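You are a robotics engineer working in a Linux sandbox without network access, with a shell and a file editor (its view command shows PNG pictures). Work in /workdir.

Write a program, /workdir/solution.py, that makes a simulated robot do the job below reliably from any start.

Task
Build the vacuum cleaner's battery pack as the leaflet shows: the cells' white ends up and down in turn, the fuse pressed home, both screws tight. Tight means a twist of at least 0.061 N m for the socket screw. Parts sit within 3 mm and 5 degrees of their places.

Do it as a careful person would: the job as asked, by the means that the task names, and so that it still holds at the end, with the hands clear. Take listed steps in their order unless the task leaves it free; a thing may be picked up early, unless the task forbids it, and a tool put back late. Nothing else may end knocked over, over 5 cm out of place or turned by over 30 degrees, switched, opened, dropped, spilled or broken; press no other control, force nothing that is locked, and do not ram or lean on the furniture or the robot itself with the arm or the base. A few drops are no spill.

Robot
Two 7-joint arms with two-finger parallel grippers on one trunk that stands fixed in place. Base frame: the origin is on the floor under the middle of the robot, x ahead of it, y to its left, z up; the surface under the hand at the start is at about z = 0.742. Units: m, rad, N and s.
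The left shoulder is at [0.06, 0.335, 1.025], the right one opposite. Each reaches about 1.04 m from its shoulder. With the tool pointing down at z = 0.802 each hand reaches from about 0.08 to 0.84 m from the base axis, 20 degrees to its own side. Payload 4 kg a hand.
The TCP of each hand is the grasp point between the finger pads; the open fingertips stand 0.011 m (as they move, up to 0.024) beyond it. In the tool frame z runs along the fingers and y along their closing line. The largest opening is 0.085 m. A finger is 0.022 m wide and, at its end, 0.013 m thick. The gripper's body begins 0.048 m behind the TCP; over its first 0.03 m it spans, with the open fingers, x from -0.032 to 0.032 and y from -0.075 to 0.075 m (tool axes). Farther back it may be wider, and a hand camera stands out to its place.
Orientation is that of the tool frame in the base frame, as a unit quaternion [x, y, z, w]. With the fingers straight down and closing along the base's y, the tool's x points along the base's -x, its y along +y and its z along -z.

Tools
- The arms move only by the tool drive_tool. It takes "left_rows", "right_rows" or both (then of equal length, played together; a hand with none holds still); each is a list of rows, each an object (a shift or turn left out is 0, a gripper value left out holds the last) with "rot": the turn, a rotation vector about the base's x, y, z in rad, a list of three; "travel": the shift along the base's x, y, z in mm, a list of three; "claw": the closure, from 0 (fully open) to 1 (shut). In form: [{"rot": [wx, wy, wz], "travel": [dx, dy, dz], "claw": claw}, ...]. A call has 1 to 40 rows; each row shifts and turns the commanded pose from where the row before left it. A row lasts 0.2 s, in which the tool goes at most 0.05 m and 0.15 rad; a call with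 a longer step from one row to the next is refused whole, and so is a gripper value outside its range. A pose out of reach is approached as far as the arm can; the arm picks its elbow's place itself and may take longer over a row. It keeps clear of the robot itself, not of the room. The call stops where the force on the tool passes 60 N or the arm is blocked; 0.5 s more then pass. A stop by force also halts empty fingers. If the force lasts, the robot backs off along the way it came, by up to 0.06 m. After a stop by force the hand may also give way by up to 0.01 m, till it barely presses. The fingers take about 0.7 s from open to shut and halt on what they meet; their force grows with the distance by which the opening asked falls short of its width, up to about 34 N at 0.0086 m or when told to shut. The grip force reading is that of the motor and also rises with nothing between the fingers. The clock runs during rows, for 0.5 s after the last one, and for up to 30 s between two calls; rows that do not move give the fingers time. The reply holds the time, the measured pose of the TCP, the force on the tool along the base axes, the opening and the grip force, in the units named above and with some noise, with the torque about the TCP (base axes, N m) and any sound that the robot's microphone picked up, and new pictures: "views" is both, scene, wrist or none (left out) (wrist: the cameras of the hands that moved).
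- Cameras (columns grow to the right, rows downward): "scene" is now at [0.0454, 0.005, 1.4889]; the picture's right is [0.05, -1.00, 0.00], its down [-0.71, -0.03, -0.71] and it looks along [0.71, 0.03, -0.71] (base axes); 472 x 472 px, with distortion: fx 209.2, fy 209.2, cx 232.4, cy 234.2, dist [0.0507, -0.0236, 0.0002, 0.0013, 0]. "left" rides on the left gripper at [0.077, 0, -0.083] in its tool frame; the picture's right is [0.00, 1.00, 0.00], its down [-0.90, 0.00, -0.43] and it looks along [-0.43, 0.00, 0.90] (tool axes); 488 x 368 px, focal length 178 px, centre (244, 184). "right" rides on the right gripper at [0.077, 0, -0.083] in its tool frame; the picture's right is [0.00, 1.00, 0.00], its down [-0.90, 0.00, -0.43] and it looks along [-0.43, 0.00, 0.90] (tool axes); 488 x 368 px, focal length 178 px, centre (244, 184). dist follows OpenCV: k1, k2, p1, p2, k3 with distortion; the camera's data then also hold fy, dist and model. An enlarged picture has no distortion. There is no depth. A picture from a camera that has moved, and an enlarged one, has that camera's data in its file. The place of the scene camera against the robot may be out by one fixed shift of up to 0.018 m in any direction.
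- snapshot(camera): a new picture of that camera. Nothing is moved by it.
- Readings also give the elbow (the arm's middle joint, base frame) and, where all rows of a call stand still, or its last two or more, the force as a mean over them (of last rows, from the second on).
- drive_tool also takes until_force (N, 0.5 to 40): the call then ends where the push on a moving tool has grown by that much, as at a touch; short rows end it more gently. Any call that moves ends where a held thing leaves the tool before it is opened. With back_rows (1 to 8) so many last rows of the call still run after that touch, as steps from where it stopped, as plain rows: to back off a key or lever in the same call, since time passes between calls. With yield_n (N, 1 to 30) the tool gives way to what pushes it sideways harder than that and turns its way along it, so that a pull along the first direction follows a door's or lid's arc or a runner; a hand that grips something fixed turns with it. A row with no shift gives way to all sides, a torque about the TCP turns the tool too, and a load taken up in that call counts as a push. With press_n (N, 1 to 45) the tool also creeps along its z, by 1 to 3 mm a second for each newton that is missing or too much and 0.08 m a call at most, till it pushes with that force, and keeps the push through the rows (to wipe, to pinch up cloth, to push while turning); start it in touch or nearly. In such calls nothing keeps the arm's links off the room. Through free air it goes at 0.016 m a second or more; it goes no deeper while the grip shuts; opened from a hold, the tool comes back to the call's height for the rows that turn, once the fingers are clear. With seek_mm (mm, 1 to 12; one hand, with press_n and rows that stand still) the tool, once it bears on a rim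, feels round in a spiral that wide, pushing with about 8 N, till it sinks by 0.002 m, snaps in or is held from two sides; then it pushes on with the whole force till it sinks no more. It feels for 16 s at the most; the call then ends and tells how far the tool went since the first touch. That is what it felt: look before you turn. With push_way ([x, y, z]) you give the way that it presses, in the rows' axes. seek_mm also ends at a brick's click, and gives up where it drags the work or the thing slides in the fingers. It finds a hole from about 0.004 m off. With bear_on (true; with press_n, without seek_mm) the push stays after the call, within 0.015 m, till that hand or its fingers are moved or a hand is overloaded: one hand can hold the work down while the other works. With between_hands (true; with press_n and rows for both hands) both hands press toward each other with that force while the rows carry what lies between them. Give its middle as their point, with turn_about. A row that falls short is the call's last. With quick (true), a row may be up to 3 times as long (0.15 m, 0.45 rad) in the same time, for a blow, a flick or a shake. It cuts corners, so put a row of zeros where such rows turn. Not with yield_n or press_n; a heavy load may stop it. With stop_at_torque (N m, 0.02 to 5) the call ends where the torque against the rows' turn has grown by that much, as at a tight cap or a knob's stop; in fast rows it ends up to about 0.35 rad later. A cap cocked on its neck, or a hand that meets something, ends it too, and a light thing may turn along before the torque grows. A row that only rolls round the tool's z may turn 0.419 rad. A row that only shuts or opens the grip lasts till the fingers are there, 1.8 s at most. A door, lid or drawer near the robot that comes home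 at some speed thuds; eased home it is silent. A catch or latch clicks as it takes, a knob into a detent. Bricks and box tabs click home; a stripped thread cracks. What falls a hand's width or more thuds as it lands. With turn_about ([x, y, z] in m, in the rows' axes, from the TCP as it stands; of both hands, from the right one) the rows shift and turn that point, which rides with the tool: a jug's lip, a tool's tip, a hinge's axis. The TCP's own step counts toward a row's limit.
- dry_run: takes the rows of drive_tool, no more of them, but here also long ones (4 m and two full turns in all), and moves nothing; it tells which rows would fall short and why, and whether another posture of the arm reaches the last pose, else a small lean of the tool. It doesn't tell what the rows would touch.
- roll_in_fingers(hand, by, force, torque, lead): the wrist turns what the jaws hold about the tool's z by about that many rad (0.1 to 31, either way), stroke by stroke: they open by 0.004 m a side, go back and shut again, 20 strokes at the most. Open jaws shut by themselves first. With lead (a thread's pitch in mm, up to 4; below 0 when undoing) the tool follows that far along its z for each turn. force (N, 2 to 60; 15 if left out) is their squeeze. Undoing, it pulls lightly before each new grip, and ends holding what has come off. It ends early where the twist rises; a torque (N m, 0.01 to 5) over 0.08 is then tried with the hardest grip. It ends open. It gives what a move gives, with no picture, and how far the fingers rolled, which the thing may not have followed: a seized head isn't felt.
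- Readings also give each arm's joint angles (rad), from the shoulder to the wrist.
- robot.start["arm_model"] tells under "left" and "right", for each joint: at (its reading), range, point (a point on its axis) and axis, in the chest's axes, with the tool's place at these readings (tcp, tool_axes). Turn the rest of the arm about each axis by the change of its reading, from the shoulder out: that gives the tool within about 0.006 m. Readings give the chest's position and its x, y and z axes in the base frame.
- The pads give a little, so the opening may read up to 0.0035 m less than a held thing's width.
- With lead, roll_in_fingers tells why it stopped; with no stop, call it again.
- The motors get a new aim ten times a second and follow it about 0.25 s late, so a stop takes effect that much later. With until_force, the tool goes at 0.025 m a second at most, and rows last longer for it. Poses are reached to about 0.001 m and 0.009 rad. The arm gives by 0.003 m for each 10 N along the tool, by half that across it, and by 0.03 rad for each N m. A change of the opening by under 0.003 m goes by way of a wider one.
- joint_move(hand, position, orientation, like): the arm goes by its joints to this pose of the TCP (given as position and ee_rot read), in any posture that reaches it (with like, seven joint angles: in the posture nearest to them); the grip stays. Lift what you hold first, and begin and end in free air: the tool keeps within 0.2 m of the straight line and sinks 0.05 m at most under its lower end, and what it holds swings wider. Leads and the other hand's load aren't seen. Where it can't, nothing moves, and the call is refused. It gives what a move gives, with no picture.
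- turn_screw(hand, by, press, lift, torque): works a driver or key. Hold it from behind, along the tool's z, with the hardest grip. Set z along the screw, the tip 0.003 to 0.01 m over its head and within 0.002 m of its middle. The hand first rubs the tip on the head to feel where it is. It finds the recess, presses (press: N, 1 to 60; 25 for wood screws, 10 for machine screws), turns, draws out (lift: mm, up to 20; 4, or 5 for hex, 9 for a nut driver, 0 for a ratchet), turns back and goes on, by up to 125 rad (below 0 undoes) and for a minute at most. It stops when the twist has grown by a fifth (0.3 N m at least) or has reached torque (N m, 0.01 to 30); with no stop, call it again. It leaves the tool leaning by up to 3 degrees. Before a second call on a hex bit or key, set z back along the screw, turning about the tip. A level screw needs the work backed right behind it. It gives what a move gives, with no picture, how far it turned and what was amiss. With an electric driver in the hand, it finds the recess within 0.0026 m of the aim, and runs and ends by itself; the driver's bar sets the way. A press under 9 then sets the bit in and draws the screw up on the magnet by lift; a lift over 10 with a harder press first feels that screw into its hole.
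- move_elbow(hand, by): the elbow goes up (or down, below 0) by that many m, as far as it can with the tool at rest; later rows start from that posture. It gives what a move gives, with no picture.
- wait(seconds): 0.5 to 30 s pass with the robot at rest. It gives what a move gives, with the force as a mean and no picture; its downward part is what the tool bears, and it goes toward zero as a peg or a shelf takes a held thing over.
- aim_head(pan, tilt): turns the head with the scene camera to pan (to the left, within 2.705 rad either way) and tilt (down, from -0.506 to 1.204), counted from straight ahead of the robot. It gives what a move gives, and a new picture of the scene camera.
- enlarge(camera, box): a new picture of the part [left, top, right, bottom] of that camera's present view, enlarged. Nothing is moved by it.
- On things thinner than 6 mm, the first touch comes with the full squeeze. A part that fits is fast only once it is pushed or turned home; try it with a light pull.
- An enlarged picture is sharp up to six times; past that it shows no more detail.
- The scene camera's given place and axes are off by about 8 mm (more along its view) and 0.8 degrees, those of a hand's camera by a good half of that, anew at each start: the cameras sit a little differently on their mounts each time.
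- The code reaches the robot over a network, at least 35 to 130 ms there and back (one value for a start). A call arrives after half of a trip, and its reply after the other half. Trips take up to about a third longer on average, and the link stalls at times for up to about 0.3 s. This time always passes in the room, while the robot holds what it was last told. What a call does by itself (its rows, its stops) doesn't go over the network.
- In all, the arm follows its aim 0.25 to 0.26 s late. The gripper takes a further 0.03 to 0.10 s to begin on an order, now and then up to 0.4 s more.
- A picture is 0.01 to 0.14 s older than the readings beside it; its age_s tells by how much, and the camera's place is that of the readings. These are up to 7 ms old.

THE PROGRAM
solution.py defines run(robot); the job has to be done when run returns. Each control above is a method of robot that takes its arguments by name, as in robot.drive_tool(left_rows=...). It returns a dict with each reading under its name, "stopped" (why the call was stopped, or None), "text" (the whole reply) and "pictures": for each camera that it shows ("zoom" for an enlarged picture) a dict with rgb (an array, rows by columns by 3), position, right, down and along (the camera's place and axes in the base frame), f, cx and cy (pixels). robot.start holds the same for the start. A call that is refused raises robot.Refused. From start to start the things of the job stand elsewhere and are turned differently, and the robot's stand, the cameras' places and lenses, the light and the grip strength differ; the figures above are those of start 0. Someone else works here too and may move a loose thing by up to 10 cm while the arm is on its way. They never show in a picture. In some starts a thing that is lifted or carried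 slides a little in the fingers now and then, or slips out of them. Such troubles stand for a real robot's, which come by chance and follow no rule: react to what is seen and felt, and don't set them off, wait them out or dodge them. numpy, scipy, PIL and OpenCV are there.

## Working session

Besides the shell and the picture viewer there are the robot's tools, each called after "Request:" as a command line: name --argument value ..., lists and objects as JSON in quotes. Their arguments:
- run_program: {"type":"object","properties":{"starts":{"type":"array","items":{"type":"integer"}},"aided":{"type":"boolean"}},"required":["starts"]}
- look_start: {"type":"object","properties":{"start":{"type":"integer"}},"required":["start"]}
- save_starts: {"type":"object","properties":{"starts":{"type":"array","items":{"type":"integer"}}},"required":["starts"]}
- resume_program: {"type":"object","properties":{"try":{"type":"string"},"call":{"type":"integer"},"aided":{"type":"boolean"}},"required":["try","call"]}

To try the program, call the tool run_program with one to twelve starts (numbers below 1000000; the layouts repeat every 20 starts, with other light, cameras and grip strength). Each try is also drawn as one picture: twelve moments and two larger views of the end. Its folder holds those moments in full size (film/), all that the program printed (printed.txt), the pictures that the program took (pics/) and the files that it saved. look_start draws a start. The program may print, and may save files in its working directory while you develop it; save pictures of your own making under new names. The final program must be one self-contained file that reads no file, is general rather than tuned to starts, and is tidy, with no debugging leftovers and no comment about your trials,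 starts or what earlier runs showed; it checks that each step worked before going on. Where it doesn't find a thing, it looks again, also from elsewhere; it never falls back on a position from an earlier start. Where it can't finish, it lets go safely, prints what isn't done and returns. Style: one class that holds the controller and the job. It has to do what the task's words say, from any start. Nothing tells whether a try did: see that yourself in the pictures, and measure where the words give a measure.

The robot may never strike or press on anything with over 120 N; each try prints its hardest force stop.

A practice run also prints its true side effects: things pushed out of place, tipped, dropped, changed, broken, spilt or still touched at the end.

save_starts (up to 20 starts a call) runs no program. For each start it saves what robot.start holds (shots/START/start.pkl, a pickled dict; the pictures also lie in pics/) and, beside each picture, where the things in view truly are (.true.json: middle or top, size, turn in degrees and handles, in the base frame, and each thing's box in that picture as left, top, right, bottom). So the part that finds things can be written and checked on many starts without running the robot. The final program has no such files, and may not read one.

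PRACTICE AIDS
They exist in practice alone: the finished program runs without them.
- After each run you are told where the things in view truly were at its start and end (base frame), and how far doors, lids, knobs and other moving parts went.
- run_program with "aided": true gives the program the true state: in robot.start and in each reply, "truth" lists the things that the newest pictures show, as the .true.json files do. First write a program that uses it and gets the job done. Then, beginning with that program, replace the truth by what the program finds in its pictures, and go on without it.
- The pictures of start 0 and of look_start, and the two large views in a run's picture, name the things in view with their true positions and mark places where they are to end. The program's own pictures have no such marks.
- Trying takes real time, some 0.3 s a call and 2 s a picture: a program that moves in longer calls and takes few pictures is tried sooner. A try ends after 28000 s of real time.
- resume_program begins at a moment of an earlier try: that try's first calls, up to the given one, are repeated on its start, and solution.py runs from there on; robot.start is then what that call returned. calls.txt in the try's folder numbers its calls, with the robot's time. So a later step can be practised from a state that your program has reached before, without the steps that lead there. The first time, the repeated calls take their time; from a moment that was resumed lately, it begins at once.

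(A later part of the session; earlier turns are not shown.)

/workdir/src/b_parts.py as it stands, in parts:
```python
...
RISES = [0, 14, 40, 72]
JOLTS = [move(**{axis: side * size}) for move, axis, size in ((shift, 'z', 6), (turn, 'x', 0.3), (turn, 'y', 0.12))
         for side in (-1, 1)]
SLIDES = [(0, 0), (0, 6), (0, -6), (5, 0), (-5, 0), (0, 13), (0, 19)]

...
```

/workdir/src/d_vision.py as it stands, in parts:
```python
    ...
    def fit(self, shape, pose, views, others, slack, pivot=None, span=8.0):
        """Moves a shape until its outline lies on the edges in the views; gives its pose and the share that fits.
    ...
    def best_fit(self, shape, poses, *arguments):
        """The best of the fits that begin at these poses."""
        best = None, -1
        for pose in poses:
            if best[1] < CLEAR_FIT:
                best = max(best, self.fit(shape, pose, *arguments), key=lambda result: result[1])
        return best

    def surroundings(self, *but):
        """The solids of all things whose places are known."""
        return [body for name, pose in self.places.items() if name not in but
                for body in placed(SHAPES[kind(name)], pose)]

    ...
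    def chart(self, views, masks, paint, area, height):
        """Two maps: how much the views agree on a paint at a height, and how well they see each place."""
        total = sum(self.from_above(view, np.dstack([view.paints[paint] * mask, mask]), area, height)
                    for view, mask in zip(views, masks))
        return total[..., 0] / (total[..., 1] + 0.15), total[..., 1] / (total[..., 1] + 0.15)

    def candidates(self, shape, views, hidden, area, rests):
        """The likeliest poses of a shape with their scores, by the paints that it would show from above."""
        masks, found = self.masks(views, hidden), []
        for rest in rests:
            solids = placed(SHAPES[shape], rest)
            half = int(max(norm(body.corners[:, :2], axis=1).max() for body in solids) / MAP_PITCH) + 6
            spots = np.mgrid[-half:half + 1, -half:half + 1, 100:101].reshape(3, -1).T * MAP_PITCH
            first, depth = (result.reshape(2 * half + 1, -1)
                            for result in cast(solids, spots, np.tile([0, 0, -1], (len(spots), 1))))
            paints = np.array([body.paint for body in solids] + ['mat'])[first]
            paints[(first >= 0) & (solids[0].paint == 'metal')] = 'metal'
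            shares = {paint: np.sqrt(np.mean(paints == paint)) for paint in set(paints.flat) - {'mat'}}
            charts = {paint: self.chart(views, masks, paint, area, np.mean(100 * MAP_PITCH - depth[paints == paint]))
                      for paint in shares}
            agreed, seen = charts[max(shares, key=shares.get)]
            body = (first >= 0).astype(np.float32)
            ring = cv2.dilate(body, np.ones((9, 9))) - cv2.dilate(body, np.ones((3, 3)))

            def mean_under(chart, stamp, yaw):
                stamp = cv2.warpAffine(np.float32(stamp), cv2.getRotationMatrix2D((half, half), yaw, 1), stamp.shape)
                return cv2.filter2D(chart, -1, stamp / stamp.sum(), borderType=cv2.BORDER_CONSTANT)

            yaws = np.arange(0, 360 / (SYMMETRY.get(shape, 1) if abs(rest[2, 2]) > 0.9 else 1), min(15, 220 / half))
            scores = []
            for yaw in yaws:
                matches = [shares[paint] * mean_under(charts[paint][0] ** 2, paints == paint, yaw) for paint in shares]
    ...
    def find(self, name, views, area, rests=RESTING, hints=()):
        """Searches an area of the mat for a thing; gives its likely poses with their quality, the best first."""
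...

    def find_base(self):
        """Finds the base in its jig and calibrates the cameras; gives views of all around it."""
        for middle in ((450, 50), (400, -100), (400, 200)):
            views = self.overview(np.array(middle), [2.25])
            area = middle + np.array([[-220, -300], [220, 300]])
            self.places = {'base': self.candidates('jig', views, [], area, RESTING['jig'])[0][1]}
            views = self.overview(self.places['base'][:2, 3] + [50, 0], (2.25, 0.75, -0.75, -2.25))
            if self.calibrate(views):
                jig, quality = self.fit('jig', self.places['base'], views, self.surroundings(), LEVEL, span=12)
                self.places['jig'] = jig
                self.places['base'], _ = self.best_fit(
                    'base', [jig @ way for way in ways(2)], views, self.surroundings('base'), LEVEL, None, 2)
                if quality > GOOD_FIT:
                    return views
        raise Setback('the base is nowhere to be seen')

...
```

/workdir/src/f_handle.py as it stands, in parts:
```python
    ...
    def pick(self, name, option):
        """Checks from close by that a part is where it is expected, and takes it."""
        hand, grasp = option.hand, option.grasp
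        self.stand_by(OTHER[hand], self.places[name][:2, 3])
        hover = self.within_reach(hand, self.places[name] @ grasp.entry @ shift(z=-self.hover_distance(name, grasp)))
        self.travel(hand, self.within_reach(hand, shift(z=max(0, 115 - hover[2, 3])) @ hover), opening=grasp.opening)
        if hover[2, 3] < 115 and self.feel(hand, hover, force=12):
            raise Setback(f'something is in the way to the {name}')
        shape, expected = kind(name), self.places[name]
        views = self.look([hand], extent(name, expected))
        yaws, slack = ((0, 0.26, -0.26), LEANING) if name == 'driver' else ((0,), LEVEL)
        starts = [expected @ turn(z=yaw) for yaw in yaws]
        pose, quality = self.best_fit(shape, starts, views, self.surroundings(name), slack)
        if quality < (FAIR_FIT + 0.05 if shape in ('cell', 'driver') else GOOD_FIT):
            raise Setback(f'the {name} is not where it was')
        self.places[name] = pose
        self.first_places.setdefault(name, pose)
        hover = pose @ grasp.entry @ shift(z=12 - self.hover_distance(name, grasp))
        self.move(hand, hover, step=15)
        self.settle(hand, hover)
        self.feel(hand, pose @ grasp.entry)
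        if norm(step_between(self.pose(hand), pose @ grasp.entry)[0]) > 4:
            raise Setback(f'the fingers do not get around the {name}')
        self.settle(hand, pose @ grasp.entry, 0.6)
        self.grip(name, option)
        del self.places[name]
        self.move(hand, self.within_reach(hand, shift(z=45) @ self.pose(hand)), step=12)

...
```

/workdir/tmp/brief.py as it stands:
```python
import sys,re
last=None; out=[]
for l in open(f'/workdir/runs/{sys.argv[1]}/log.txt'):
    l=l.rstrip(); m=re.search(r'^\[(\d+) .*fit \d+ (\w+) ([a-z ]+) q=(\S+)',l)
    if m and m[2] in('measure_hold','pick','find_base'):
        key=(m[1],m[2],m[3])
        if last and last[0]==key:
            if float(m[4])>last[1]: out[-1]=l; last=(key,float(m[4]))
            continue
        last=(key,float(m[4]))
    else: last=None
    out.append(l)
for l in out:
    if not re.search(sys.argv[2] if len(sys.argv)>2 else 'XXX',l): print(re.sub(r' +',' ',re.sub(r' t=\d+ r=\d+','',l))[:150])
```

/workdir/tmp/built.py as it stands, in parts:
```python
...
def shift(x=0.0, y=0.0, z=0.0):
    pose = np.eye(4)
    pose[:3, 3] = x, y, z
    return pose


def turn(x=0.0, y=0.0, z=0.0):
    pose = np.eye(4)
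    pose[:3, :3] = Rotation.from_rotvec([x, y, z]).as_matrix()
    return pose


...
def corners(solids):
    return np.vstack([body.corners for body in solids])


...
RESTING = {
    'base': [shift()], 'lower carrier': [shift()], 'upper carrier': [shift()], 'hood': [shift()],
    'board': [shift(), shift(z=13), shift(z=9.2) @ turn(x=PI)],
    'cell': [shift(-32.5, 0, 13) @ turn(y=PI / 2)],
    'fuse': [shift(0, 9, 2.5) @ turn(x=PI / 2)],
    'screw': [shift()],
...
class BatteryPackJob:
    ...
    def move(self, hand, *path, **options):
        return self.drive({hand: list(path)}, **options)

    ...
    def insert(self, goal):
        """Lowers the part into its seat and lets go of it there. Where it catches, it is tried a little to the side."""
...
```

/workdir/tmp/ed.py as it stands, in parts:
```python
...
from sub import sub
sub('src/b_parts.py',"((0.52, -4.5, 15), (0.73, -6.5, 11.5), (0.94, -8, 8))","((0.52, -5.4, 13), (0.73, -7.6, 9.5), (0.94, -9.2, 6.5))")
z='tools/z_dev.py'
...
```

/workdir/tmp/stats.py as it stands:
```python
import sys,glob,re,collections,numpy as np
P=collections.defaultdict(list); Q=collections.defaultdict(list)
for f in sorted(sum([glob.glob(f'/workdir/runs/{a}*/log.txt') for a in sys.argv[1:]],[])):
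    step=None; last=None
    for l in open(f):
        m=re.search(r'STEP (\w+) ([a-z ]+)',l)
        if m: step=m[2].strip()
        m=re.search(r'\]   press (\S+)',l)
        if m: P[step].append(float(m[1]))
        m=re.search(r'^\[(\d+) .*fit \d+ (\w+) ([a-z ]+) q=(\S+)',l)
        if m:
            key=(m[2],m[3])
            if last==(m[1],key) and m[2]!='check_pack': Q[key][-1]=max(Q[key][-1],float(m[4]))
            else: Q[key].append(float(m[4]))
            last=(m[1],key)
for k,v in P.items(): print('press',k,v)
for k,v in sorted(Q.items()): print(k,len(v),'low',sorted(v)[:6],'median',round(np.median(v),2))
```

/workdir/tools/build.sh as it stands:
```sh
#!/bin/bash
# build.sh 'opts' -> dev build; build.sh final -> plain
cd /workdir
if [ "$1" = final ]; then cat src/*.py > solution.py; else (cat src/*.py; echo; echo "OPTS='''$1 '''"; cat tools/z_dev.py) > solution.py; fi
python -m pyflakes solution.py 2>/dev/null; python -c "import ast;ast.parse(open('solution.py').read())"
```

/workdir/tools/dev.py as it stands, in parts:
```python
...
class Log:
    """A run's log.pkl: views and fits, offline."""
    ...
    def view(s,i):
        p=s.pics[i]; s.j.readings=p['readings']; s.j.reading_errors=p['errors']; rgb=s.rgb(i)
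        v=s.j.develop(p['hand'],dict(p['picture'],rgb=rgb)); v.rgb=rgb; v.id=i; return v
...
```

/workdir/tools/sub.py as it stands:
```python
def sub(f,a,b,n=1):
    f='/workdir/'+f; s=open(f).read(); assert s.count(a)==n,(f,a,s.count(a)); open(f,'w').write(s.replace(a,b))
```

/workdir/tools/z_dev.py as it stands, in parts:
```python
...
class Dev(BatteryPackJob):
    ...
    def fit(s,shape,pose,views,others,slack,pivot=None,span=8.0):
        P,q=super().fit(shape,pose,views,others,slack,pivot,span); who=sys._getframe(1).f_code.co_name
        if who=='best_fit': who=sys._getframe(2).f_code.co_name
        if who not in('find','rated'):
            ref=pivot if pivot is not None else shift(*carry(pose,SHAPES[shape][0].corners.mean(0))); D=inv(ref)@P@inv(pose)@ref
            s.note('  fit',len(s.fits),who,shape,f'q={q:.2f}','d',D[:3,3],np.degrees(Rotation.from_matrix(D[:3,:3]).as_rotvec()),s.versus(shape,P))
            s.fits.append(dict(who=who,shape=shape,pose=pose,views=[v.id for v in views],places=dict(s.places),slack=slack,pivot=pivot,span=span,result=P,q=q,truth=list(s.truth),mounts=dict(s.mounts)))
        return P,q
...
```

View /workdir/tmp/a.png

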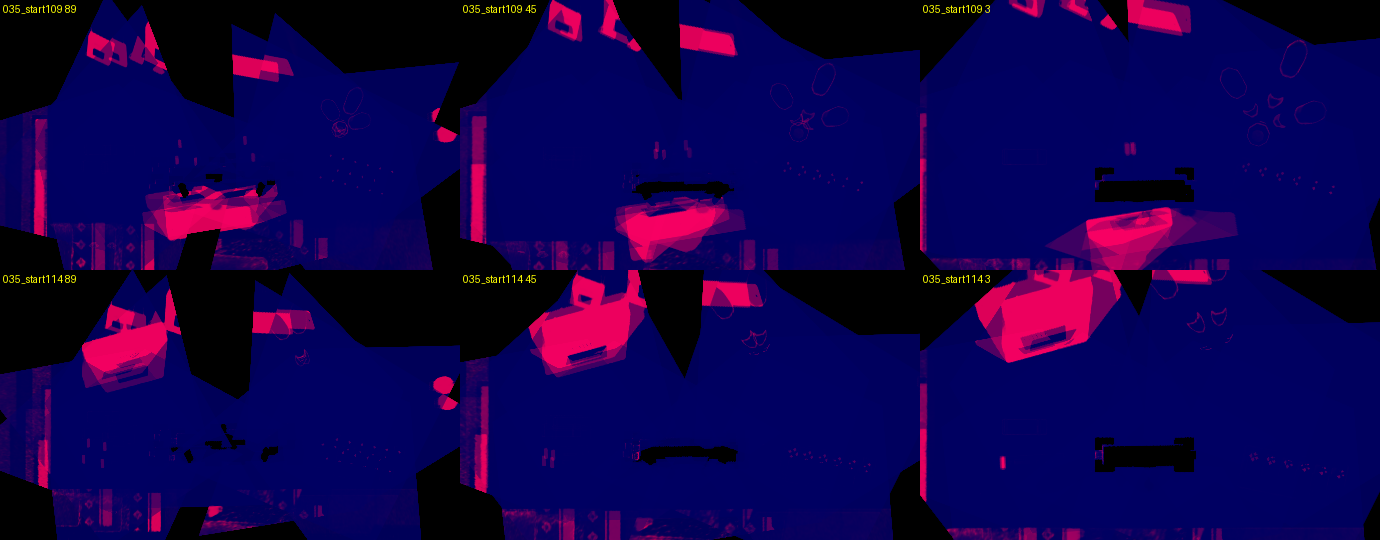

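```bash
cd /workdir && cat > tmp/z5.py <<'E'
from w1 import *
D=sorted(glob.glob('/workdir/runs/0[23]*/log.pkl'))
for d in D[int(sys.argv[1])::2]:
    run=d.split('/')[-2]
    try:
        g=Log(run); j=g.j; f=[f for f in g.fits if f['who']=='find_base'][-1]; j.places=dict(f['places']); j.mounts=dict(f['mounts']); V=[g.view(i) for i in f['views']]
        true=[f for f in g.fits if f['shape']=='hood' and f['q']>.6][0]['result']
    except Exception as e: continue
    C=j.candidates('hood',V,j.surroundings(),j.area,RESTING['hood'])
    R=j.find('hood',V,j.area)
    print(run,[(round(float(s),2),int(norm(P[:2,3]-true[:2,3]))) for s,P in C],'fit',round(R[0][1],2),int(norm(R[0][0][:2,3]-true[:2,3])),flush=True)
E
cd tmp; (python z5.py 0 & python z5.py 1; wait) | sort > z5_old.txt; cd ..; python - <<'E'
import sys; sys.path.insert(0,'tools')
from sub import sub
sub('src/d_vision.py','''            agreed, seen = charts[max(shares, key=shares.get)]
''','''            agreed, seen = charts[max(shares, key=shares.get)]
            if shape == 'hood':
                agreed *= (1 - self.chart(views, masks, 'mat', area, corners(solids)[:, 2].min() + 3)[0]) ** 2
''')
sub('src/d_vision.py','''        """The likeliest poses of a shape with their scores, by the paints that it would show from above."""
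''','''        """The likeliest poses of a shape with their scores, by the paints that it would show from above.

        The hood's tall walls spread beyond its top in slanting views; the mat that shows at its foot trims them off.
        """
''')
E
cd tmp; (python z5.py 0 & sleep 3; python z5.py 1; wait) | sort > z5_new.txt; paste -d'|' z5_old.txt <(cut -d' ' -f2- z5_new.txt)
```

```text
020_start1 [(0.38, 0), (0.27, 52), (0.19, 366), (0.17, 53)] fit 0.93 0|[(0.61, 0), (0.39, 52), (0.26, 50), (0.17, 106)] fit 0.93 0
020_start17 [(0.25, 1), (0.24, 444), (0.19, 54), (0.17, 58)] fit 0.93 0|[(0.56, 1), (0.36, 56), (0.33, 54), (0.2, 110)] fit 0.93 0
020_start3 [(0.32, 1), (0.26, 74), (0.15, 58), (0.15, 124)] fit 0.92 0|[(0.48, 1), (0.32, 52), (0.23, 102), (0.17, 48)] fit 0.92 0
020_start5 [(0.44, 0), (0.28, 50), (0.26, 49), (0.19, 99)] fit 0.94 0|[(0.62, 0), (0.38, 50), (0.38, 49), (0.25, 99)] fit 0.94 0
021_start11 [(0.24, 57), (0.19, 411), (0.18, 2), (0.17, 111)] fit 0.94 0|[(0.35, 28), (0.27, 85), (0.18, 405), (0.16, 27)] fit 0.28 23
021_start6 [(0.33, 1), (0.23, 53), (0.16, 104), (0.16, 97)] fit 0.95 0|[(0.62, 1), (0.39, 51), (0.26, 48), (0.21, 102)] fit 0.95 0
022_start11 [(0.24, 57), (0.18, 404), (0.18, 2), (0.17, 111)] fit 0.93 0|[(0.35, 28), (0.27, 85), (0.18, 407), (0.16, 27)] fit 0.28 23
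022_start3 [(0.31, 1), (0.25, 73), (0.15, 124), (0.15, 61)] fit 0.92 0|[(0.48, 1), (0.32, 59), (0.21, 110), (0.17, 48)] fit 0.92 0
022_start6 [(0.33, 2), (0.23, 54), (0.16, 104), (0.16, 98)] fit 0.96 0|[(0.61, 2), (0.39, 51), (0.26, 48), (0.21, 102)] fit 0.96 0
022_start8 [(0.37, 2), (0.25, 55), (0.23, 48), (0.17, 413)] fit 0.96 0|[(0.67, 1), (0.4, 50), (0.38, 50), (0.21, 100)] fit 0.96 0
023_start21 [(0.32, 0), (0.24, 354), (0.18, 51), (0.17, 304)] fit 0.97 0|[(0.61, 1), (0.34, 49), (0.25, 52), (0.17, 106)] fit 0.97 0
023_start25 [(0.41, 1), (0.27, 51), (0.25, 57), (0.18, 380)] fit 0.94 0|[(0.61, 1), (0.38, 51), (0.38, 49), (0.24, 99)] fit 0.94 0
023_start32 [(0.35, 0), (0.29, 51), (0.25, 50), (0.2, 420)] fit 0.92 0|[(0.52, 0), (0.36, 51), (0.33, 51), (0.23, 102)] fit 0.92 0
023_start36 [(0.48, 1), (0.32, 2), (0.3, 48), (0.3, 51)] fit 0.95 0|[(0.51, 1), (0.36, 1), (0.32, 51), (0.31, 48)] fit 0.95 0
024_start1 [(0.38, 0), (0.27, 51), (0.19, 366), (0.16, 51)] fit 0.95 0|[(0.61, 0), (0.39, 51), (0.25, 50), (0.17, 106)] fit 0.95 0
024_start2 [(0.39, 0), (0.25, 53), (0.24, 51), (0.17, 105)] fit 0.93 0|[(0.66, 1), (0.39, 51), (0.35, 53), (0.23, 103)] fit 0.93 0
024_start3 [(0.31, 1), (0.25, 74), (0.15, 59), (0.15, 59)] fit 0.92 0|[(0.47, 1), (0.32, 60), (0.21, 110), (0.17, 48)] fit 0.92 0
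024_start5 [(0.44, 0), (0.28, 50), (0.26, 49), (0.19, 99)] fit 0.95 0|[(0.63, 0), (0.38, 50), (0.38, 49), (0.24, 99)] fit 0.95 0
025_start40 [(0.21, 400), (0.19, 54), (0.16, 81), (0.15, 24)] fit 0.25 51|[(0.37, 35), (0.27, 88), (0.21, 15), (0.16, 75)] fit 0.88 0
025_start46 [(0.31, 2), (0.21, 52), (0.16, 96), (0.16, 88)] fit 0.94 0|[(0.62, 2), (0.37, 51), (0.25, 48), (0.2, 102)] fit 0.94 0
025_start51 [(0.24, 57), (0.17, 111), (0.17, 466), (0.16, 520)] fit 0.23 53|[(0.32, 54), (0.24, 2), (0.2, 107), (0.15, 49)] fit 0.9 0
025_start53 [(0.45, 0), (0.3, 50), (0.28, 49), (0.2, 100)] fit 0.89 0|[(0.66, 0), (0.4, 50), (0.39, 50), (0.23, 100)] fit 0.89 0
027_start40 [(0.22, 400), (0.2, 54), (0.16, 81), (0.15, 24)] fit 0.24 51|[(0.38, 27), (0.29, 80), (0.19, 23), (0.16, 75)] fit 0.3 23
027_start60 [(0.25, 408), (0.19, 54), (0.16, 79), (0.16, 20)] fit 0.22 50|[(0.39, 34), (0.27, 86), (0.21, 16), (0.16, 72)] fit 0.94 3
028_start40 [(0.22, 400), (0.19, 54), (0.16, 81), (0.15, 24)] fit 0.25 50|[(0.37, 27), (0.29, 80), (0.18, 24), (0.16, 75)] fit 0.3 24
028_start80 [(0.24, 402), (0.19, 54), (0.16, 82), (0.16, 22)] fit 0.25 49|[(0.37, 37), (0.26, 90), (0.18, 13), (0.15, 67)] fit 0.28 40
033_start106 [(0.33, 2), (0.24, 51), (0.16, 79), (0.15, 103)] fit 0.94 0|[(0.6, 2), (0.38, 51), (0.26, 48), (0.18, 103)] fit 0.94 0
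033_start119 [(0.34, 1), (0.22, 53), (0.16, 84), (0.16, 75)] fit 0.96 0|[(0.66, 1), (0.37, 53), (0.27, 51), (0.2, 106)] fit 0.96 0
033_start141 [(0.31, 3), (0.2, 362), (0.19, 54), (0.15, 92)] fit 0.9 0|[(0.55, 3), (0.31, 54), (0.25, 48), (0.16, 49)] fit 0.9 0
033_start156 [(0.47, 1), (0.31, 2), (0.31, 48), (0.3, 51)] fit 0.95 0|[(0.51, 1), (0.36, 1), (0.32, 51), (0.32, 48)] fit 0.95 0
034_start102 [(0.39, 0), (0.25, 53), (0.2, 51), (0.17, 105)] fit 0.94 0|[(0.64, 1), (0.38, 51), (0.29, 53), (0.23, 103)] fit 0.94 0
034_start153 [(0.46, 1), (0.29, 48), (0.29, 51), (0.21, 98)] fit 0.94 0|[(0.67, 0), (0.4, 50), (0.39, 49), (0.25, 100)] fit 0.94 0
034_start164 [(0.22, 42), (0.18, 93), (0.15, 71), (0.15, 98)] fit 0.26 40|[(0.47, 2), (0.39, 52), (0.2, 104), (0.2, 48)] fit 0.91 0
034_start60 [(0.21, 404), (0.2, 48), (0.16, 102), (0.16, 81)] fit 0.25 45|[(0.39, 29), (0.29, 81), (0.19, 21), (0.16, 75)] fit 0.29 25
035_start109 [(0.19, 331), (0.19, 338), (0.19, 338), (0.16, 109)] fit 0.11 112|[(0.38, 1), (0.25, 51), (0.24, 49), (0.2, 101)] fit 0.91 0
035_start110 [(0.42, 1), (0.27, 50), (0.23, 49), (0.22, 357)] fit 0.95 0|[(0.62, 1), (0.36, 50), (0.31, 49), (0.24, 100)] fit 0.95 0
035_start114 [(0.14, 83), (0.14, 70), (0.14, 70), (0.14, 89)] fit 0.09 87|[(0.32, 1), (0.18, 52), (0.14, 15), (0.14, 56)] fit 0.95 0
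035_start156 [(0.46, 1), (0.31, 3), (0.3, 48), (0.3, 52)] fit 0.95 0|[(0.51, 1), (0.36, 1), (0.32, 52), (0.32, 48)] fit 0.95 0
```

```bash
cd /workdir && grep -n "shape == 'hood'" -A2 src/d_vision.py && python - <<'E'
import sys; sys.path.insert(0,'tools')
from sub import sub
sub('src/f_handle.py','''        starts = [expected @ turn(z=yaw) for yaw in yaws]
        pose, quality = self.best_fit(shape, starts, views, self.surroundings(name), slack)
''','''        fits = [self.fit(shape, expected @ turn(z=yaw), views, self.surroundings(name), slack) for yaw in yaws]
        pose, quality = max(fits, key=lambda result: result[1])
''')
sub('src/b_parts.py','''JOLTS = [move(**{axis: side * size}) for move, axis, size in ((shift, 'z', 6), (turn, 'x', 0.3), (turn, 'y', 0.12))
         for side in (-1, 1)]
''','''JOLTS = [jolt for side in (-1, 1)
         for jolt in (shift(z=6 * side), shift(x=21 * side), turn(x=0.3 * side), turn(y=0.12 * side))]
''')
sub('tools/z_dev.py',"        if who=='best_fit': who=sys._getframe(2).f_code.co_name\n","        if who in('best_fit','<listcomp>'): who=sys._getframe(2).f_code.co_name\n")
E
python --version; cd tmp; (python x3.py 035_start114:11,14 024_start2:16 & sleep 2; python x3.py 035_start110:137 024_start2:31 024_start1:7 034_start164:122; wait)
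```

```text
235:            if shape == 'hood':
236-                agreed *= (1 - self.chart(views, masks, 'mat', area, corners(solids)[:, 2].min() + 3)[0]) ** 2
237-            body = (first >= 0).astype(np.float32)
Python 3.13.15
035_start110 137 driver q 0.86->0.86 err [-0.34  0.25 -0.43] foot -0.0/-5 top 23.2/28 tilt 90.0/90 26
035_start114 11 lower carrier q 0.73->0.80 err [-0.17 -0.44 -0.57] foot -1.2/0 top 24.0/25 tilt 6.9/6 54
   plan 5.2 left 20 left 20
035_start114 14 lower carrier q 0.81->0.81 err [-0.58 -0.22  0.48] foot -0.0/0 top 13.0/13 tilt 0.0/0 32
   plan 7.3 left 1 left 1
024_start2 16 lower carrier q 0.90->0.64 err [-0.3  -0.07 -0.69] foot 5.3/6 top 23.2/25 tilt 2.8/3 56
   plan 33.7 left 0 left 0
024_start2 31 upper carrier q 0.70->0.70 err [-0.3  -0.09  0.9 ] foot 2.0/0 top 27.4/31 tilt 4.8/8 122
024_start1 7 cell 1 q 0.91->0.91 err [ 0.52 -0.2   0.08] foot -0.4/-1 top 32.5/33 tilt 76.1/76 15
034_start164 122 fuse q 0.78->0.82 err [-0.13 -0.41  0.51] foot 0.1/0 top 4.9/5 tilt 90.0/90 14
```

```bash
cd /workdir && cp -r src exp/src_v7 && tools/build.sh "tries=5"; awk 'length>120{print FILENAME":"FNR": "length}' src/*.py
```

```text
(no output)
```

Request:
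run_program --starts '[103,107,115,119]' --aided true

```text
start 103: the program ran to its end; ended at 1474 s after 913 calls; force stops 0; side effects: none; picture: runs/036_start103/film.png
truly, at the start (base frame, m): lower cell carrier middle [0.394, 0.405, 0.748], turned -131.0 degrees; pack cell middle [0.432, -0.083, 0.755], turned -101.0 degrees; pack cell middle [0.426, -0.116, 0.755], turned -101.0 degrees; pack cell middle [0.42, -0.148, 0.755], turned -101.0 degrees; pack cell middle [0.414, -0.181, 0.755], turned -101.0 degrees; pack cell middle [0.408, -0.213, 0.755], turned -101.0 degrees; pack cell middle [0.402, -0.246, 0.755], turned -101.0 degrees; upper cell carrier middle [0.374, 0.108, 0.75], turned 83.0 degrees; protection board middle [0.382, 0.286, 0.747], turned 10.0 degrees; pack hood middle [0.559, 0.437, 0.787], turned 95.0 degrees; pack fuse middle [0.66, 0.137, 0.744], turned -127.0 degrees; socket screw middle [0.606, 0.008, 0.752], turned -33.0 degrees; socket screw middle [0.546, 0.092, 0.752], turned -80.0 degrees; board rest middle [0.5, 0.345, 0.748], turned -90.0 degrees; hex screwdriver middle [0.604, -0.12, 0.823], turned -88.0 degrees; pack base middle [0.445, 0.112, 0.79], turned -90.0 degrees
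truly, at the end (base frame, m): lower cell carrier middle [0.446, 0.105, 0.752], turned -90.0 degrees; upper cell carrier middle [0.446, 0.106, 0.815], turned -90.0 degrees; protection board middle [0.446, 0.105, 0.821], turned -90.0 degrees; pack hood middle [0.446, 0.105, 0.797], turned 90.0 degrees; pack fuse middle [0.446, 0.12, 0.828], turned -90.0 degrees; socket screw middle [0.446, 0.18, 0.836], turned -28.0 degrees; socket screw middle [0.446, 0.03, 0.836], turned -168.0 degrees; hex screwdriver middle [0.606, -0.122, 0.822], turned -88.0 degrees; board rest middle [0.5, 0.345, 0.748], turned -90.0 degrees; new cell tray middle [0.417, -0.165, 0.747], turned -101.0 degrees; screwdriver stand middle [0.605, -0.122, 0.765], turned -88.0 degrees; screw block middle [0.555, -0.045, 0.748], turned -90.0 degrees; fuse block middle [0.565, 0.145, 0.747], turned -90.0 degrees; pack base middle [0.446, 0.111, 0.79], turned -90.0 degrees; rubber contact sheet middle [0.6, -0.44, 0.755], turned -90.0 degrees; leaflet middle [0.828, 0.021, 0.875], turned -100.0 degrees
The battery pack is built.
calls 913 pictures 140 sim 1474.0 real 2853

start 107: the program ran to its end; ended at 1597 s after 976 calls; force stops 0; side effects: none; picture: runs/036_start107/film.png
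truly, at the start (base frame, m): lower cell carrier middle [0.366, 0.386, 0.748], turned -70.0 degrees; pack cell middle [0.373, -0.071, 0.755], turned -82.0 degrees; pack cell middle [0.377, -0.104, 0.755], turned -82.0 degrees; pack cell middle [0.382, -0.137, 0.755], turned -82.0 degrees; pack cell middle [0.386, -0.17, 0.755], turned -82.0 degrees; pack cell middle [0.39, -0.202, 0.755], turned -82.0 degrees; pack cell middle [0.395, -0.235, 0.755], turned -82.0 degrees; upper cell carrier middle [0.448, 0.306, 0.75], turned -93.0 degrees; protection board middle [0.36, 0.238, 0.747], turned -61.0 degrees; pack hood middle [0.625, 0.35, 0.787], turned 91.0 degrees; pack fuse middle [0.539, 0.423, 0.744], turned -161.0 degrees; socket screw middle [0.495, -0.116, 0.752], turned -2.0 degrees; hex screwdriver middle [0.552, -0.139, 0.823], turned -69.0 degrees; screwdriver stand middle [0.553, -0.14, 0.765], turned -69.0 degrees; pack base middle [0.445, 0.112, 0.79], turned -90.0 degrees; fuse block middle [0.565, 0.145, 0.747], turned -90.0 degrees
truly, at the end (base frame, m): lower cell carrier middle [0.446, 0.106, 0.752], turned -90.0 degrees; pack cell middle [0.446, 0.158, 0.781], turned 0.0 degrees; pack cell middle [0.446, 0.116, 0.781], turned 0.0 degrees; pack cell middle [0.446, 0.074, 0.781], turned -1.0 degrees; pack cell middle [0.446, 0.137, 0.781], turned 179.0 degrees; pack cell middle [0.445, 0.095, 0.781], turned 178.0 degrees; upper cell carrier middle [0.446, 0.105, 0.815], turned -90.0 degrees; protection board middle [0.445, 0.105, 0.821], turned -90.0 degrees; pack hood middle [0.446, 0.105, 0.797], turned 90.0 degrees; pack fuse middle [0.445, 0.12, 0.828], turned -90.0 degrees; socket screw middle [0.445, 0.181, 0.836], turned -15.0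 degrees; socket screw middle [0.445, 0.031, 0.836], turned 120.0 degrees; hex screwdriver middle [0.552, -0.139, 0.822], turned -70.0 degrees; board rest middle [0.5, 0.345, 0.748], turned -90.0 degrees; screwdriver stand middle [0.553, -0.14, 0.765], turned -69.0 degrees; new cell tray middle [0.384, -0.153, 0.747], turned -82.0 degrees
Setback in install screw 1: the fingers do not get around the screw 1
Setback in install screw 1: the fingers do not get around the screw 1
The battery pack is built.
calls 976 pictures 155 sim 1597.2 real 3009

start 115: the program ran to its end; ended at 1501 s after 943 calls; force stops 0; side effects: none; picture: runs/036_start115/film.png
truly, at the start (base frame, m): lower cell carrier middle [0.417, 0.164, 0.748], turned -96.0 degrees; pack cell middle [0.482, -0.262, 0.755], turned -107.0 degrees; pack cell middle [0.472, -0.294, 0.755], turned -107.0 degrees; pack cell middle [0.463, -0.325, 0.755], turned -107.0 degrees; pack cell middle [0.453, -0.357, 0.755], turned -107.0 degrees; pack cell middle [0.443, -0.388, 0.755], turned -107.0 degrees; pack cell middle [0.434, -0.42, 0.755], turned -107.0 degrees; upper cell carrier middle [0.504, 0.208, 0.75], turned -91.0 degrees; protection board middle [0.415, 0.07, 0.755], turned -74.0 degrees; pack hood middle [0.631, 0.266, 0.787], turned -90.0 degrees; pack fuse middle [0.511, -0.18, 0.744], turned -80.0 degrees; socket screw middle [0.407, -0.073, 0.752], turned 102.0 degrees; hex screwdriver middle [0.601, -0.299, 0.823], turned -110.0 degrees; new cell tray middle [0.458, -0.341, 0.747], turned -107.0 degrees; screwdriver stand middle [0.601, -0.301, 0.765], turned -110.0 degrees; screw block middle [0.605, -0.195, 0.748], turned -90.0 degrees
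truly, at the end (base frame, m): lower cell carrier middle [0.496, -0.045, 0.752], turned -90.0 degrees; pack cell middle [0.496, 0.008, 0.781], turned 0.0 degrees; pack cell middle [0.497, -0.034, 0.781], turned 0.0 degrees; pack cell middle [0.496, -0.077, 0.781], turned 0.0 degrees; pack cell middle [0.496, -0.014, 0.781], turned 180.0 degrees; pack cell middle [0.496, -0.055, 0.781], turned 180.0 degrees; upper cell carrier middle [0.497, -0.045, 0.815], turned -90.0 degrees; protection board middle [0.496, -0.045, 0.821], turned -90.0 degrees; pack hood middle [0.496, -0.045, 0.797], turned -90.0 degrees; hex screwdriver middle [0.601, -0.302, 0.822], turned -109.0 degrees; screwdriver stand middle [0.601, -0.301, 0.765], turned -110.0 degrees; board rest middle [0.55, 0.195, 0.748], turned -90.0 degrees; new cell tray middle [0.458, -0.341, 0.747], turned -107.0 degrees; screw block middle [0.605, -0.195, 0.748], turned -90.0 degrees; fuse block middle [0.615, -0.005, 0.747], turned -90.0 degrees; pack base middle [0.495, -0.038, 0.79], turned -90.0 degrees
The battery pack is built.
calls 943 pictures 142 sim 1500.8 real 2854

start 119: the program ran to its end; ended at 1470 s after 885 calls; force stops 0; side effects: none; picture: runs/036_start119/film.png
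truly, at the start (base frame, m): lower cell carrier middle [0.417, 0.39, 0.748], turned 86.0 degrees; pack cell middle [0.421, -0.058, 0.755], turned -81.0 degrees; pack cell middle [0.426, -0.09, 0.755], turned -81.0 degrees; pack cell middle [0.431, -0.123, 0.755], turned -81.0 degrees; pack cell middle [0.436, -0.156, 0.755], turned -81.0 degrees; pack cell middle [0.441, -0.188, 0.755], turned -81.0 degrees; pack cell middle [0.446, -0.221, 0.755], turned -81.0 degrees; upper cell carrier middle [0.485, 0.333, 0.75], turned -76.0 degrees; protection board middle [0.575, 0.119, 0.754], turned 52.0 degrees; pack hood middle [0.668, 0.288, 0.787], turned -109.0 degrees; pack fuse middle [0.687, 0.131, 0.744], turned 74.0 degrees; new cell tray middle [0.433, -0.139, 0.747], turned -81.0 degrees; board rest middle [0.55, 0.345, 0.748], turned -90.0 degrees; pack base middle [0.495, 0.112, 0.79], turned -90.0 degrees; fuse block middle [0.615, 0.145, 0.747], turned -90.0 degrees; screw block middle [0.605, -0.045, 0.748], turned -90.0 degrees
truly, at the end (base frame, m): lower cell carrier middle [0.496, 0.106, 0.752], turned 90.0 degrees; pack cell middle [0.496, 0.159, 0.781], turned 0.0 degrees; pack cell middle [0.496, 0.117, 0.781], turned 0.0 degrees; pack cell middle [0.496, 0.074, 0.781], turned 0.0 degrees; pack cell middle [0.496, 0.138, 0.781], turned 180.0 degrees; pack cell middle [0.496, 0.096, 0.781], turned 180.0 degrees; pack cell middle [0.496, 0.053, 0.781], turned 180.0 degrees; upper cell carrier middle [0.496, 0.106, 0.815], turned -90.0 degrees; protection board middle [0.496, 0.106, 0.821], turned -90.0 degrees; pack hood middle [0.496, 0.105, 0.797], turned -90.0 degrees; pack fuse middle [0.496, 0.121, 0.828], turned -90.0 degrees; hex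 screwdriver middle [0.703, -0.108, 0.822], turned -121.0 degrees; board rest middle [0.55, 0.345, 0.748], turned -90.0 degrees; new cell tray middle [0.433, -0.139, 0.747], turned -81.0 degrees; screw block middle [0.605, -0.045, 0.748], turned -90.0 degrees; screwdriver stand middle [0.703, -0.108, 0.765], turned -121.0 degrees
The battery pack is built.
calls 885 pictures 140 sim 1470.1 real 2916
```

```bash
cd /workdir; python tmp/brief.py 036_start107 | sed -n '/STEP install screw 1/,/STEP tighten/p'; for r in 103 107 115 119; do echo == $r; python tmp/brief.py 036_start$r | grep -E 'ASIDE|SETBACK|plan .* ([5-9][0-9]|[0-9]{3})\.[0-9]+ |over +([3-9]|[0-9]{2})\.|driver q.*pick|pick driver|grip driver|plan driver' ; done;  python tmp/stats.py 036 | sed 's/np.float64//g'
```

```text
[541] STEP install screw 1
[541] plan screw 1 9.45 right 40 right 40 ()
[546] fit 92 pick screw q=0.91 d [-0.2 0.1 -0. ] [ 0. 0. -2.1] err [ 0. -0.1 0.5] foot -0.0 tilt 0.0/0
[552] feel pick True [0.3 0. 6.4] [0.7, 0.0, 0.8]
[552] SETBACK the fingers do not get around the screw 1
[552] RECOVER ('screw 1', 'right', 40)
[562] find screw 1 [0.88, 0.89, 0.65] [ 495.3 -116.6 -0. ] err [ 0.3 -0.6 0.5] foot -0.0 tilt 0.0/0
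[568] fit 93 recognise screw q=0.87 d [-0.1 0.2 -0. ] [0. 0. 5.2] err [ 0.2 -0.4 0.5] foot -0.0 tilt 0.0/0
[574] fit 94 check_pack hood q=0.93 d [-0.4 -0.5 0.5] [ 0.2 0.1 -0.1] err [-0.5 -1.1 -0.3] foot 0.0 tilt 0.5/0
[574] STEP install screw 1
[574] plan screw 1 10.49 right 1 right 1 ()
[578] fit 95 pick screw q=0.88 d [ 0. -0.1 -0. ] [-0. 0. 0.3] err [ 0.3 -0.4 0.5] foot -0.0 tilt 0.0/0
[584] feel pick True [1.4 1.2 8.2] [0.3, 0.0, 1.4]
[584] SETBACK the fingers do not get around the screw 1
[584] RECOVER ('screw 1', 'right', 1)
[594] find screw 1 [0.88, 0.87, 0.7] [ 495.3 -116.4 -0. ] err [ 0.3 -0.4 0.5] foot -0.0 tilt 0.0/0
[600] fit 96 recognise screw q=0.82 d [-0.1 0.1 -0. ] [ 0. -0. 4.7] err [ 0.2 -0.3 0.5] foot -0.0 tilt 0.0/0
[600] fallen 97 screw 1 q=0.82 [ 495.2 -116.3 -0. ] [ 0. 0. 10.] err [ 0.2 -0.3 0.5] foot -0.0 tilt 0.0/0 13s
[606] fit 98 check_pack hood q=0.95 d [-0.1 0.3 0.2] [0.1 0.1 0. ] err [-0.6 -0.8 -0.1] foot 0.1 tilt 0.6/0
[606] STEP install screw 1
[606] plan screw 1 11.52 right 44 right 44 ()
[610] fit 99 pick screw q=0.94 d [-0.2 0.2 -0. ] [ 0. 0. -6.5] err [-0. -0.1 0.5] foot -0.0 tilt 0.0/0
[621] grip screw 1 right 44 8.1 [-0.1, 0.2, 0.6]
[626] fit 100 measure_hold screw q=0.75 d [ 0.1 0.3 -1.8] [ 0.6 -1.5 0.1] err [-0.7 0.1 1.3] foot 1.7 tilt 2.0/1
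[633] feel insert True [-0.8 -0.1 2.7] [0.6, 0.3, 0.8]
[634] over -0.4 [0.2, 0.7, 3.5]
[640] fit 107 check_pack screw q=0.87 d [-1. 0.2 -0.4] [-0. -0. 0.] err [-0.1 -0.7 -0.3] foot 0.1 tilt 0.5/0
[640] STEP install screw 2
[640] plan screw 2 5.76 right 20 right 20 ()
[644] fit 108 pick screw q=0.94 d [-0.1 0. -0. ] [ 0. -0. 5.2] err [-1. 0.7 0.5] foot -0.0 tilt 0.0/0
[647] grip screw 2 right 20 7.9 [-1.4, -0.4, 0.5]
[652] fit 109 measure_hold screw q=0.83 d [-0.1 0.4 -0.2] [-0.1 -1.8 -0. ] err [ 0.3 0.1 -0.1] foot 0.3 tilt 2.2/1
[659] feel insert True [0.3 0.2 8.4] [0.4, -0.3, -0.9]
[660] over 5.36 [0.4, -0.5, 3.2]
[661] TEXT drive_tool stopped in row 3 (right hand): it sank and bears again, or is held from two sides; the commanded pose is now the measured one
[662] over -1.35 [-0.4, -1.4, 4.1]
[668] fit 116 check_pack screw q=0.83 d [ 0.2 0.1 -0. ] [-0. -0. -0.] err [-0.9 -0.6 -0.3] foot 0.1 tilt 0.5/0
[668] fit 117 check_pack screw q=0.91 d [-0.8 0.7 -0.2] [-0. -0. 0.] err [-0.9 -0.2 -0.3] foot 0.1 tilt 0.6/0
[668] STEP tighten screw 1
== 103
[602] over 8.42 [-0.5, -0.8, 3.8]
[610] plan driver 1.61 right 4 right 4 ()
[613] fit 93 pick driver q=0.91 d [-1. 1.8 1.1] [-1.4 -0.9 -6.6] err [ 0.3 -0.8 0.6] foot 1.1 tilt 1.7/1
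[620] grip driver right 4 23.3 [0.7, -1.0, 0.4]
[747] plan driver -0.06 right 4 right 4 ()
[892] plan driver -0.06 right 4 right 4 ()
== 107
[66] over 4.17 [-1.0, 0.2, 5.9]
[437] plan fuse 220.8 left 1 right 53 ()
[437] ASIDE hood
[552] SETBACK the fingers do not get around the screw 1
[584] SETBACK the fingers do not get around the screw 1
[660] over 5.36 [0.4, -0.5, 3.2]
[668] plan driver 1.56 right 4 right 4 ()
[671] fit 118 pick driver q=0.83 d [-2.3 2.5 0.5] [-1.8 -1.5 -6. ] err [-0.5 -0.6 0.1] foot 1.6 tilt 2.3/2
[678] grip driver right 4 23.2 [0.7, -0.8, 0.6]
[811] plan driver -0.04 right 4 right 4 ()
[957] plan driver -0.22 right 4 right 4 ()
== 115
[45] plan lower carrier 183.21 left 1 left 1 ()
[45] plan lower carrier 183.21 left 1 left 1 ('hood',)
[45] plan lower carrier 183.21 left 1 left 1 ('upper carrier',)
[45] plan lower carrier 183.09 left 1 left 1 ()
[45] ASIDE board
[464] plan fuse 219.15 right 0 left 52 ()
[464] plan fuse 219.15 right 0 left 52 ('hood',)
[464] ASIDE fuse
[629] over 8.5 [-1.2, -0.4, 4.1]
[637] plan driver 1.59 right 4 right 4 ()
[640] fit 112 pick driver q=0.95 d [-0.2 2.1 0.5] [-1.9 -0.1 5.3] err [-0.3 -0.9 0. ] foot 0.5 tilt 1.9/1
[647] grip driver right 4 23.2 [-0.1, 0.7, -0.2]
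[776] plan driver -0.1 right 4 right 4 ()
[922] plan driver -0.23 right 4 right 4 ()
== 119
[542] over 6.93 [0.5, -0.5, 3.5]
[578] over 5.5 [-0.6, 0.8, 3.1]
[586] plan driver 5.91 right 4 right 4 ()
[589] fit 97 pick driver q=0.92 d [0.1 2.3 0.7] [-1.8 -0.1 -8.7] err [-0. -1. 0.2] foot 0.7 tilt 1.8/1
[597] grip driver right 4 23.2 [0.2, 0.0, 2.4]
[719] plan driver -0.09 right 4 right 4 ()
[865] plan driver 1.06 right 4 right 4 ()
press lower carrier [0.07, 0.24, -0.21, 0.32]
press upper carrier [-0.18, 0.53, 0.21, 0.17]
press board [0.28, 0.74, 0.34, 0.42]
press fuse [-0.77, -0.29, 0.05, 0.66]
press hood [0.62, 0.64, 0.52, 0.52]
('aim', 'screw') 64 low [0.69, 0.71, 0.73, 0.75, 0.75, 0.75] median 0.83
('check_pack', 'board') 4 low [0.9, 0.9, 0.92, 0.94] median 0.91
('check_pack', 'cell') 84 low [0.65, 0.69, 0.75, 0.75, 0.75, 0.77] median 0.93
('check_pack', 'fuse') 4 low [0.84, 0.85, 0.9, 0.98] median 0.88
('check_pack', 'hood') 6 low [0.89, 0.91, 0.93, 0.93, 0.95, 0.95] median 0.93
('check_pack', 'lower carrier') 4 low [0.72, 0.75, 0.77, 0.83] median 0.76
('check_pack', 'screw') 12 low [0.83, 0.85, 0.87, 0.88, 0.89, 0.89] median 0.89
('check_pack', 'upper carrier') 4 low [0.69, 0.94, 0.95, 0.95] median 0.94
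('find_base', 'base') 4 low [0.81, 0.81, 0.83, 0.84] median 0.82
('find_base', 'jig') 4 low [0.82, 0.84, 0.85, 0.86] median 0.84
('measure_hold', 'board') 4 low [0.87, 0.93, 0.93, 0.97] median 0.93
('measure_hold', 'cell') 48 low [0.78, 0.8, 0.82, 0.84, 0.84, 0.84] median 0.88
('measure_hold', 'driver') 76 low [0.68, 0.7, 0.71, 0.71, 0.72, 0.73] median 0.8
('measure_hold', 'fuse') 8 low [0.84, 0.85, 0.86, 0.89, 0.93, 0.95] median 0.91
('measure_hold', 'hood') 4 low [0.94, 0.96, 0.97, 0.99] median 0.96
('measure_hold', 'lower carrier') 4 low [0.64, 0.7, 0.71, 0.71] median 0.7
('measure_hold', 'screw') 8 low [0.72, 0.75, 0.77, 0.81, 0.83, 0.85] median 0.82
('measure_hold', 'upper carrier') 4 low [0.79, 0.85, 0.86, 0.87] median 0.86
('pick', 'board') 5 low [0.87, 0.88, 0.89, 0.95, 0.97] median 0.89
('pick', 'cell') 24 low [0.73, 0.73, 0.74, 0.75, 0.75, 0.77] median 0.8
('pick', 'driver') 4 low [0.83, 0.91, 0.92, 0.95] median 0.92
('pick', 'fuse') 5 low [0.75, 0.92, 0.92, 0.94, 0.98] median 0.92
('pick', 'hood') 5 low [0.92, 0.92, 0.94, 0.94, 0.96] median 0.94
('pick', 'lower carrier') 4 low [0.65, 0.74, 0.83, 0.83] median 0.78
('pick', 'screw') 10 low [0.8, 0.88, 0.89, 0.89, 0.9, 0.9] median 0.9
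('pick', 'upper carrier') 4 low [0.68, 0.83, 0.85, 0.9] median 0.84
('recognise', 'board') 4 low [0.6, 0.69, 0.85, 0.95] median 0.77
('recognise', 'hood') 4 low [0.89, 0.93, 0.96, 0.96] median 0.94
('recognise', 'screw') 2 low [0.82, 0.87] median 0.84
('recognise', 'stand') 4 low [0.96, 0.97, 0.99, 0.99] median 0.98
```

```bash
cd /workdir; ls; ls src tools; cat tools/build.sh; wc -l src/*
```

```text
exp
pics
runs
shots
solution.py
src
start0
tmp
tools
src:
a_head.py
b_parts.py
c_motion.py
d_vision.py
e_plan.py
f_handle.py
g_job.py

tools:
base.py
bench.py
build.sh
cal0.py
dev.py
dims.py
meas.py
mock.py
mont.py
show.py
sub.py
z_dev.py
#!/bin/bash
# build.sh 'opts' -> dev build; build.sh final -> plain
cd /workdir
if [ "$1" = final ]; then cat src/*.py > solution.py; else (cat src/*.py; echo; echo "OPTS='''$1 '''"; cat tools/z_dev.py) > solution.py; fi
python -m pyflakes solution.py 2>/dev/null; python -c "import ast;ast.parse(open('solution.py').read())"
  205 src/a_head.py
  198 src/b_parts.py
  190 src/c_motion.py
  384 src/d_vision.py
  118 src/e_plan.py
  169 src/f_handle.py
  174 src/g_job.py
 1438 total
```

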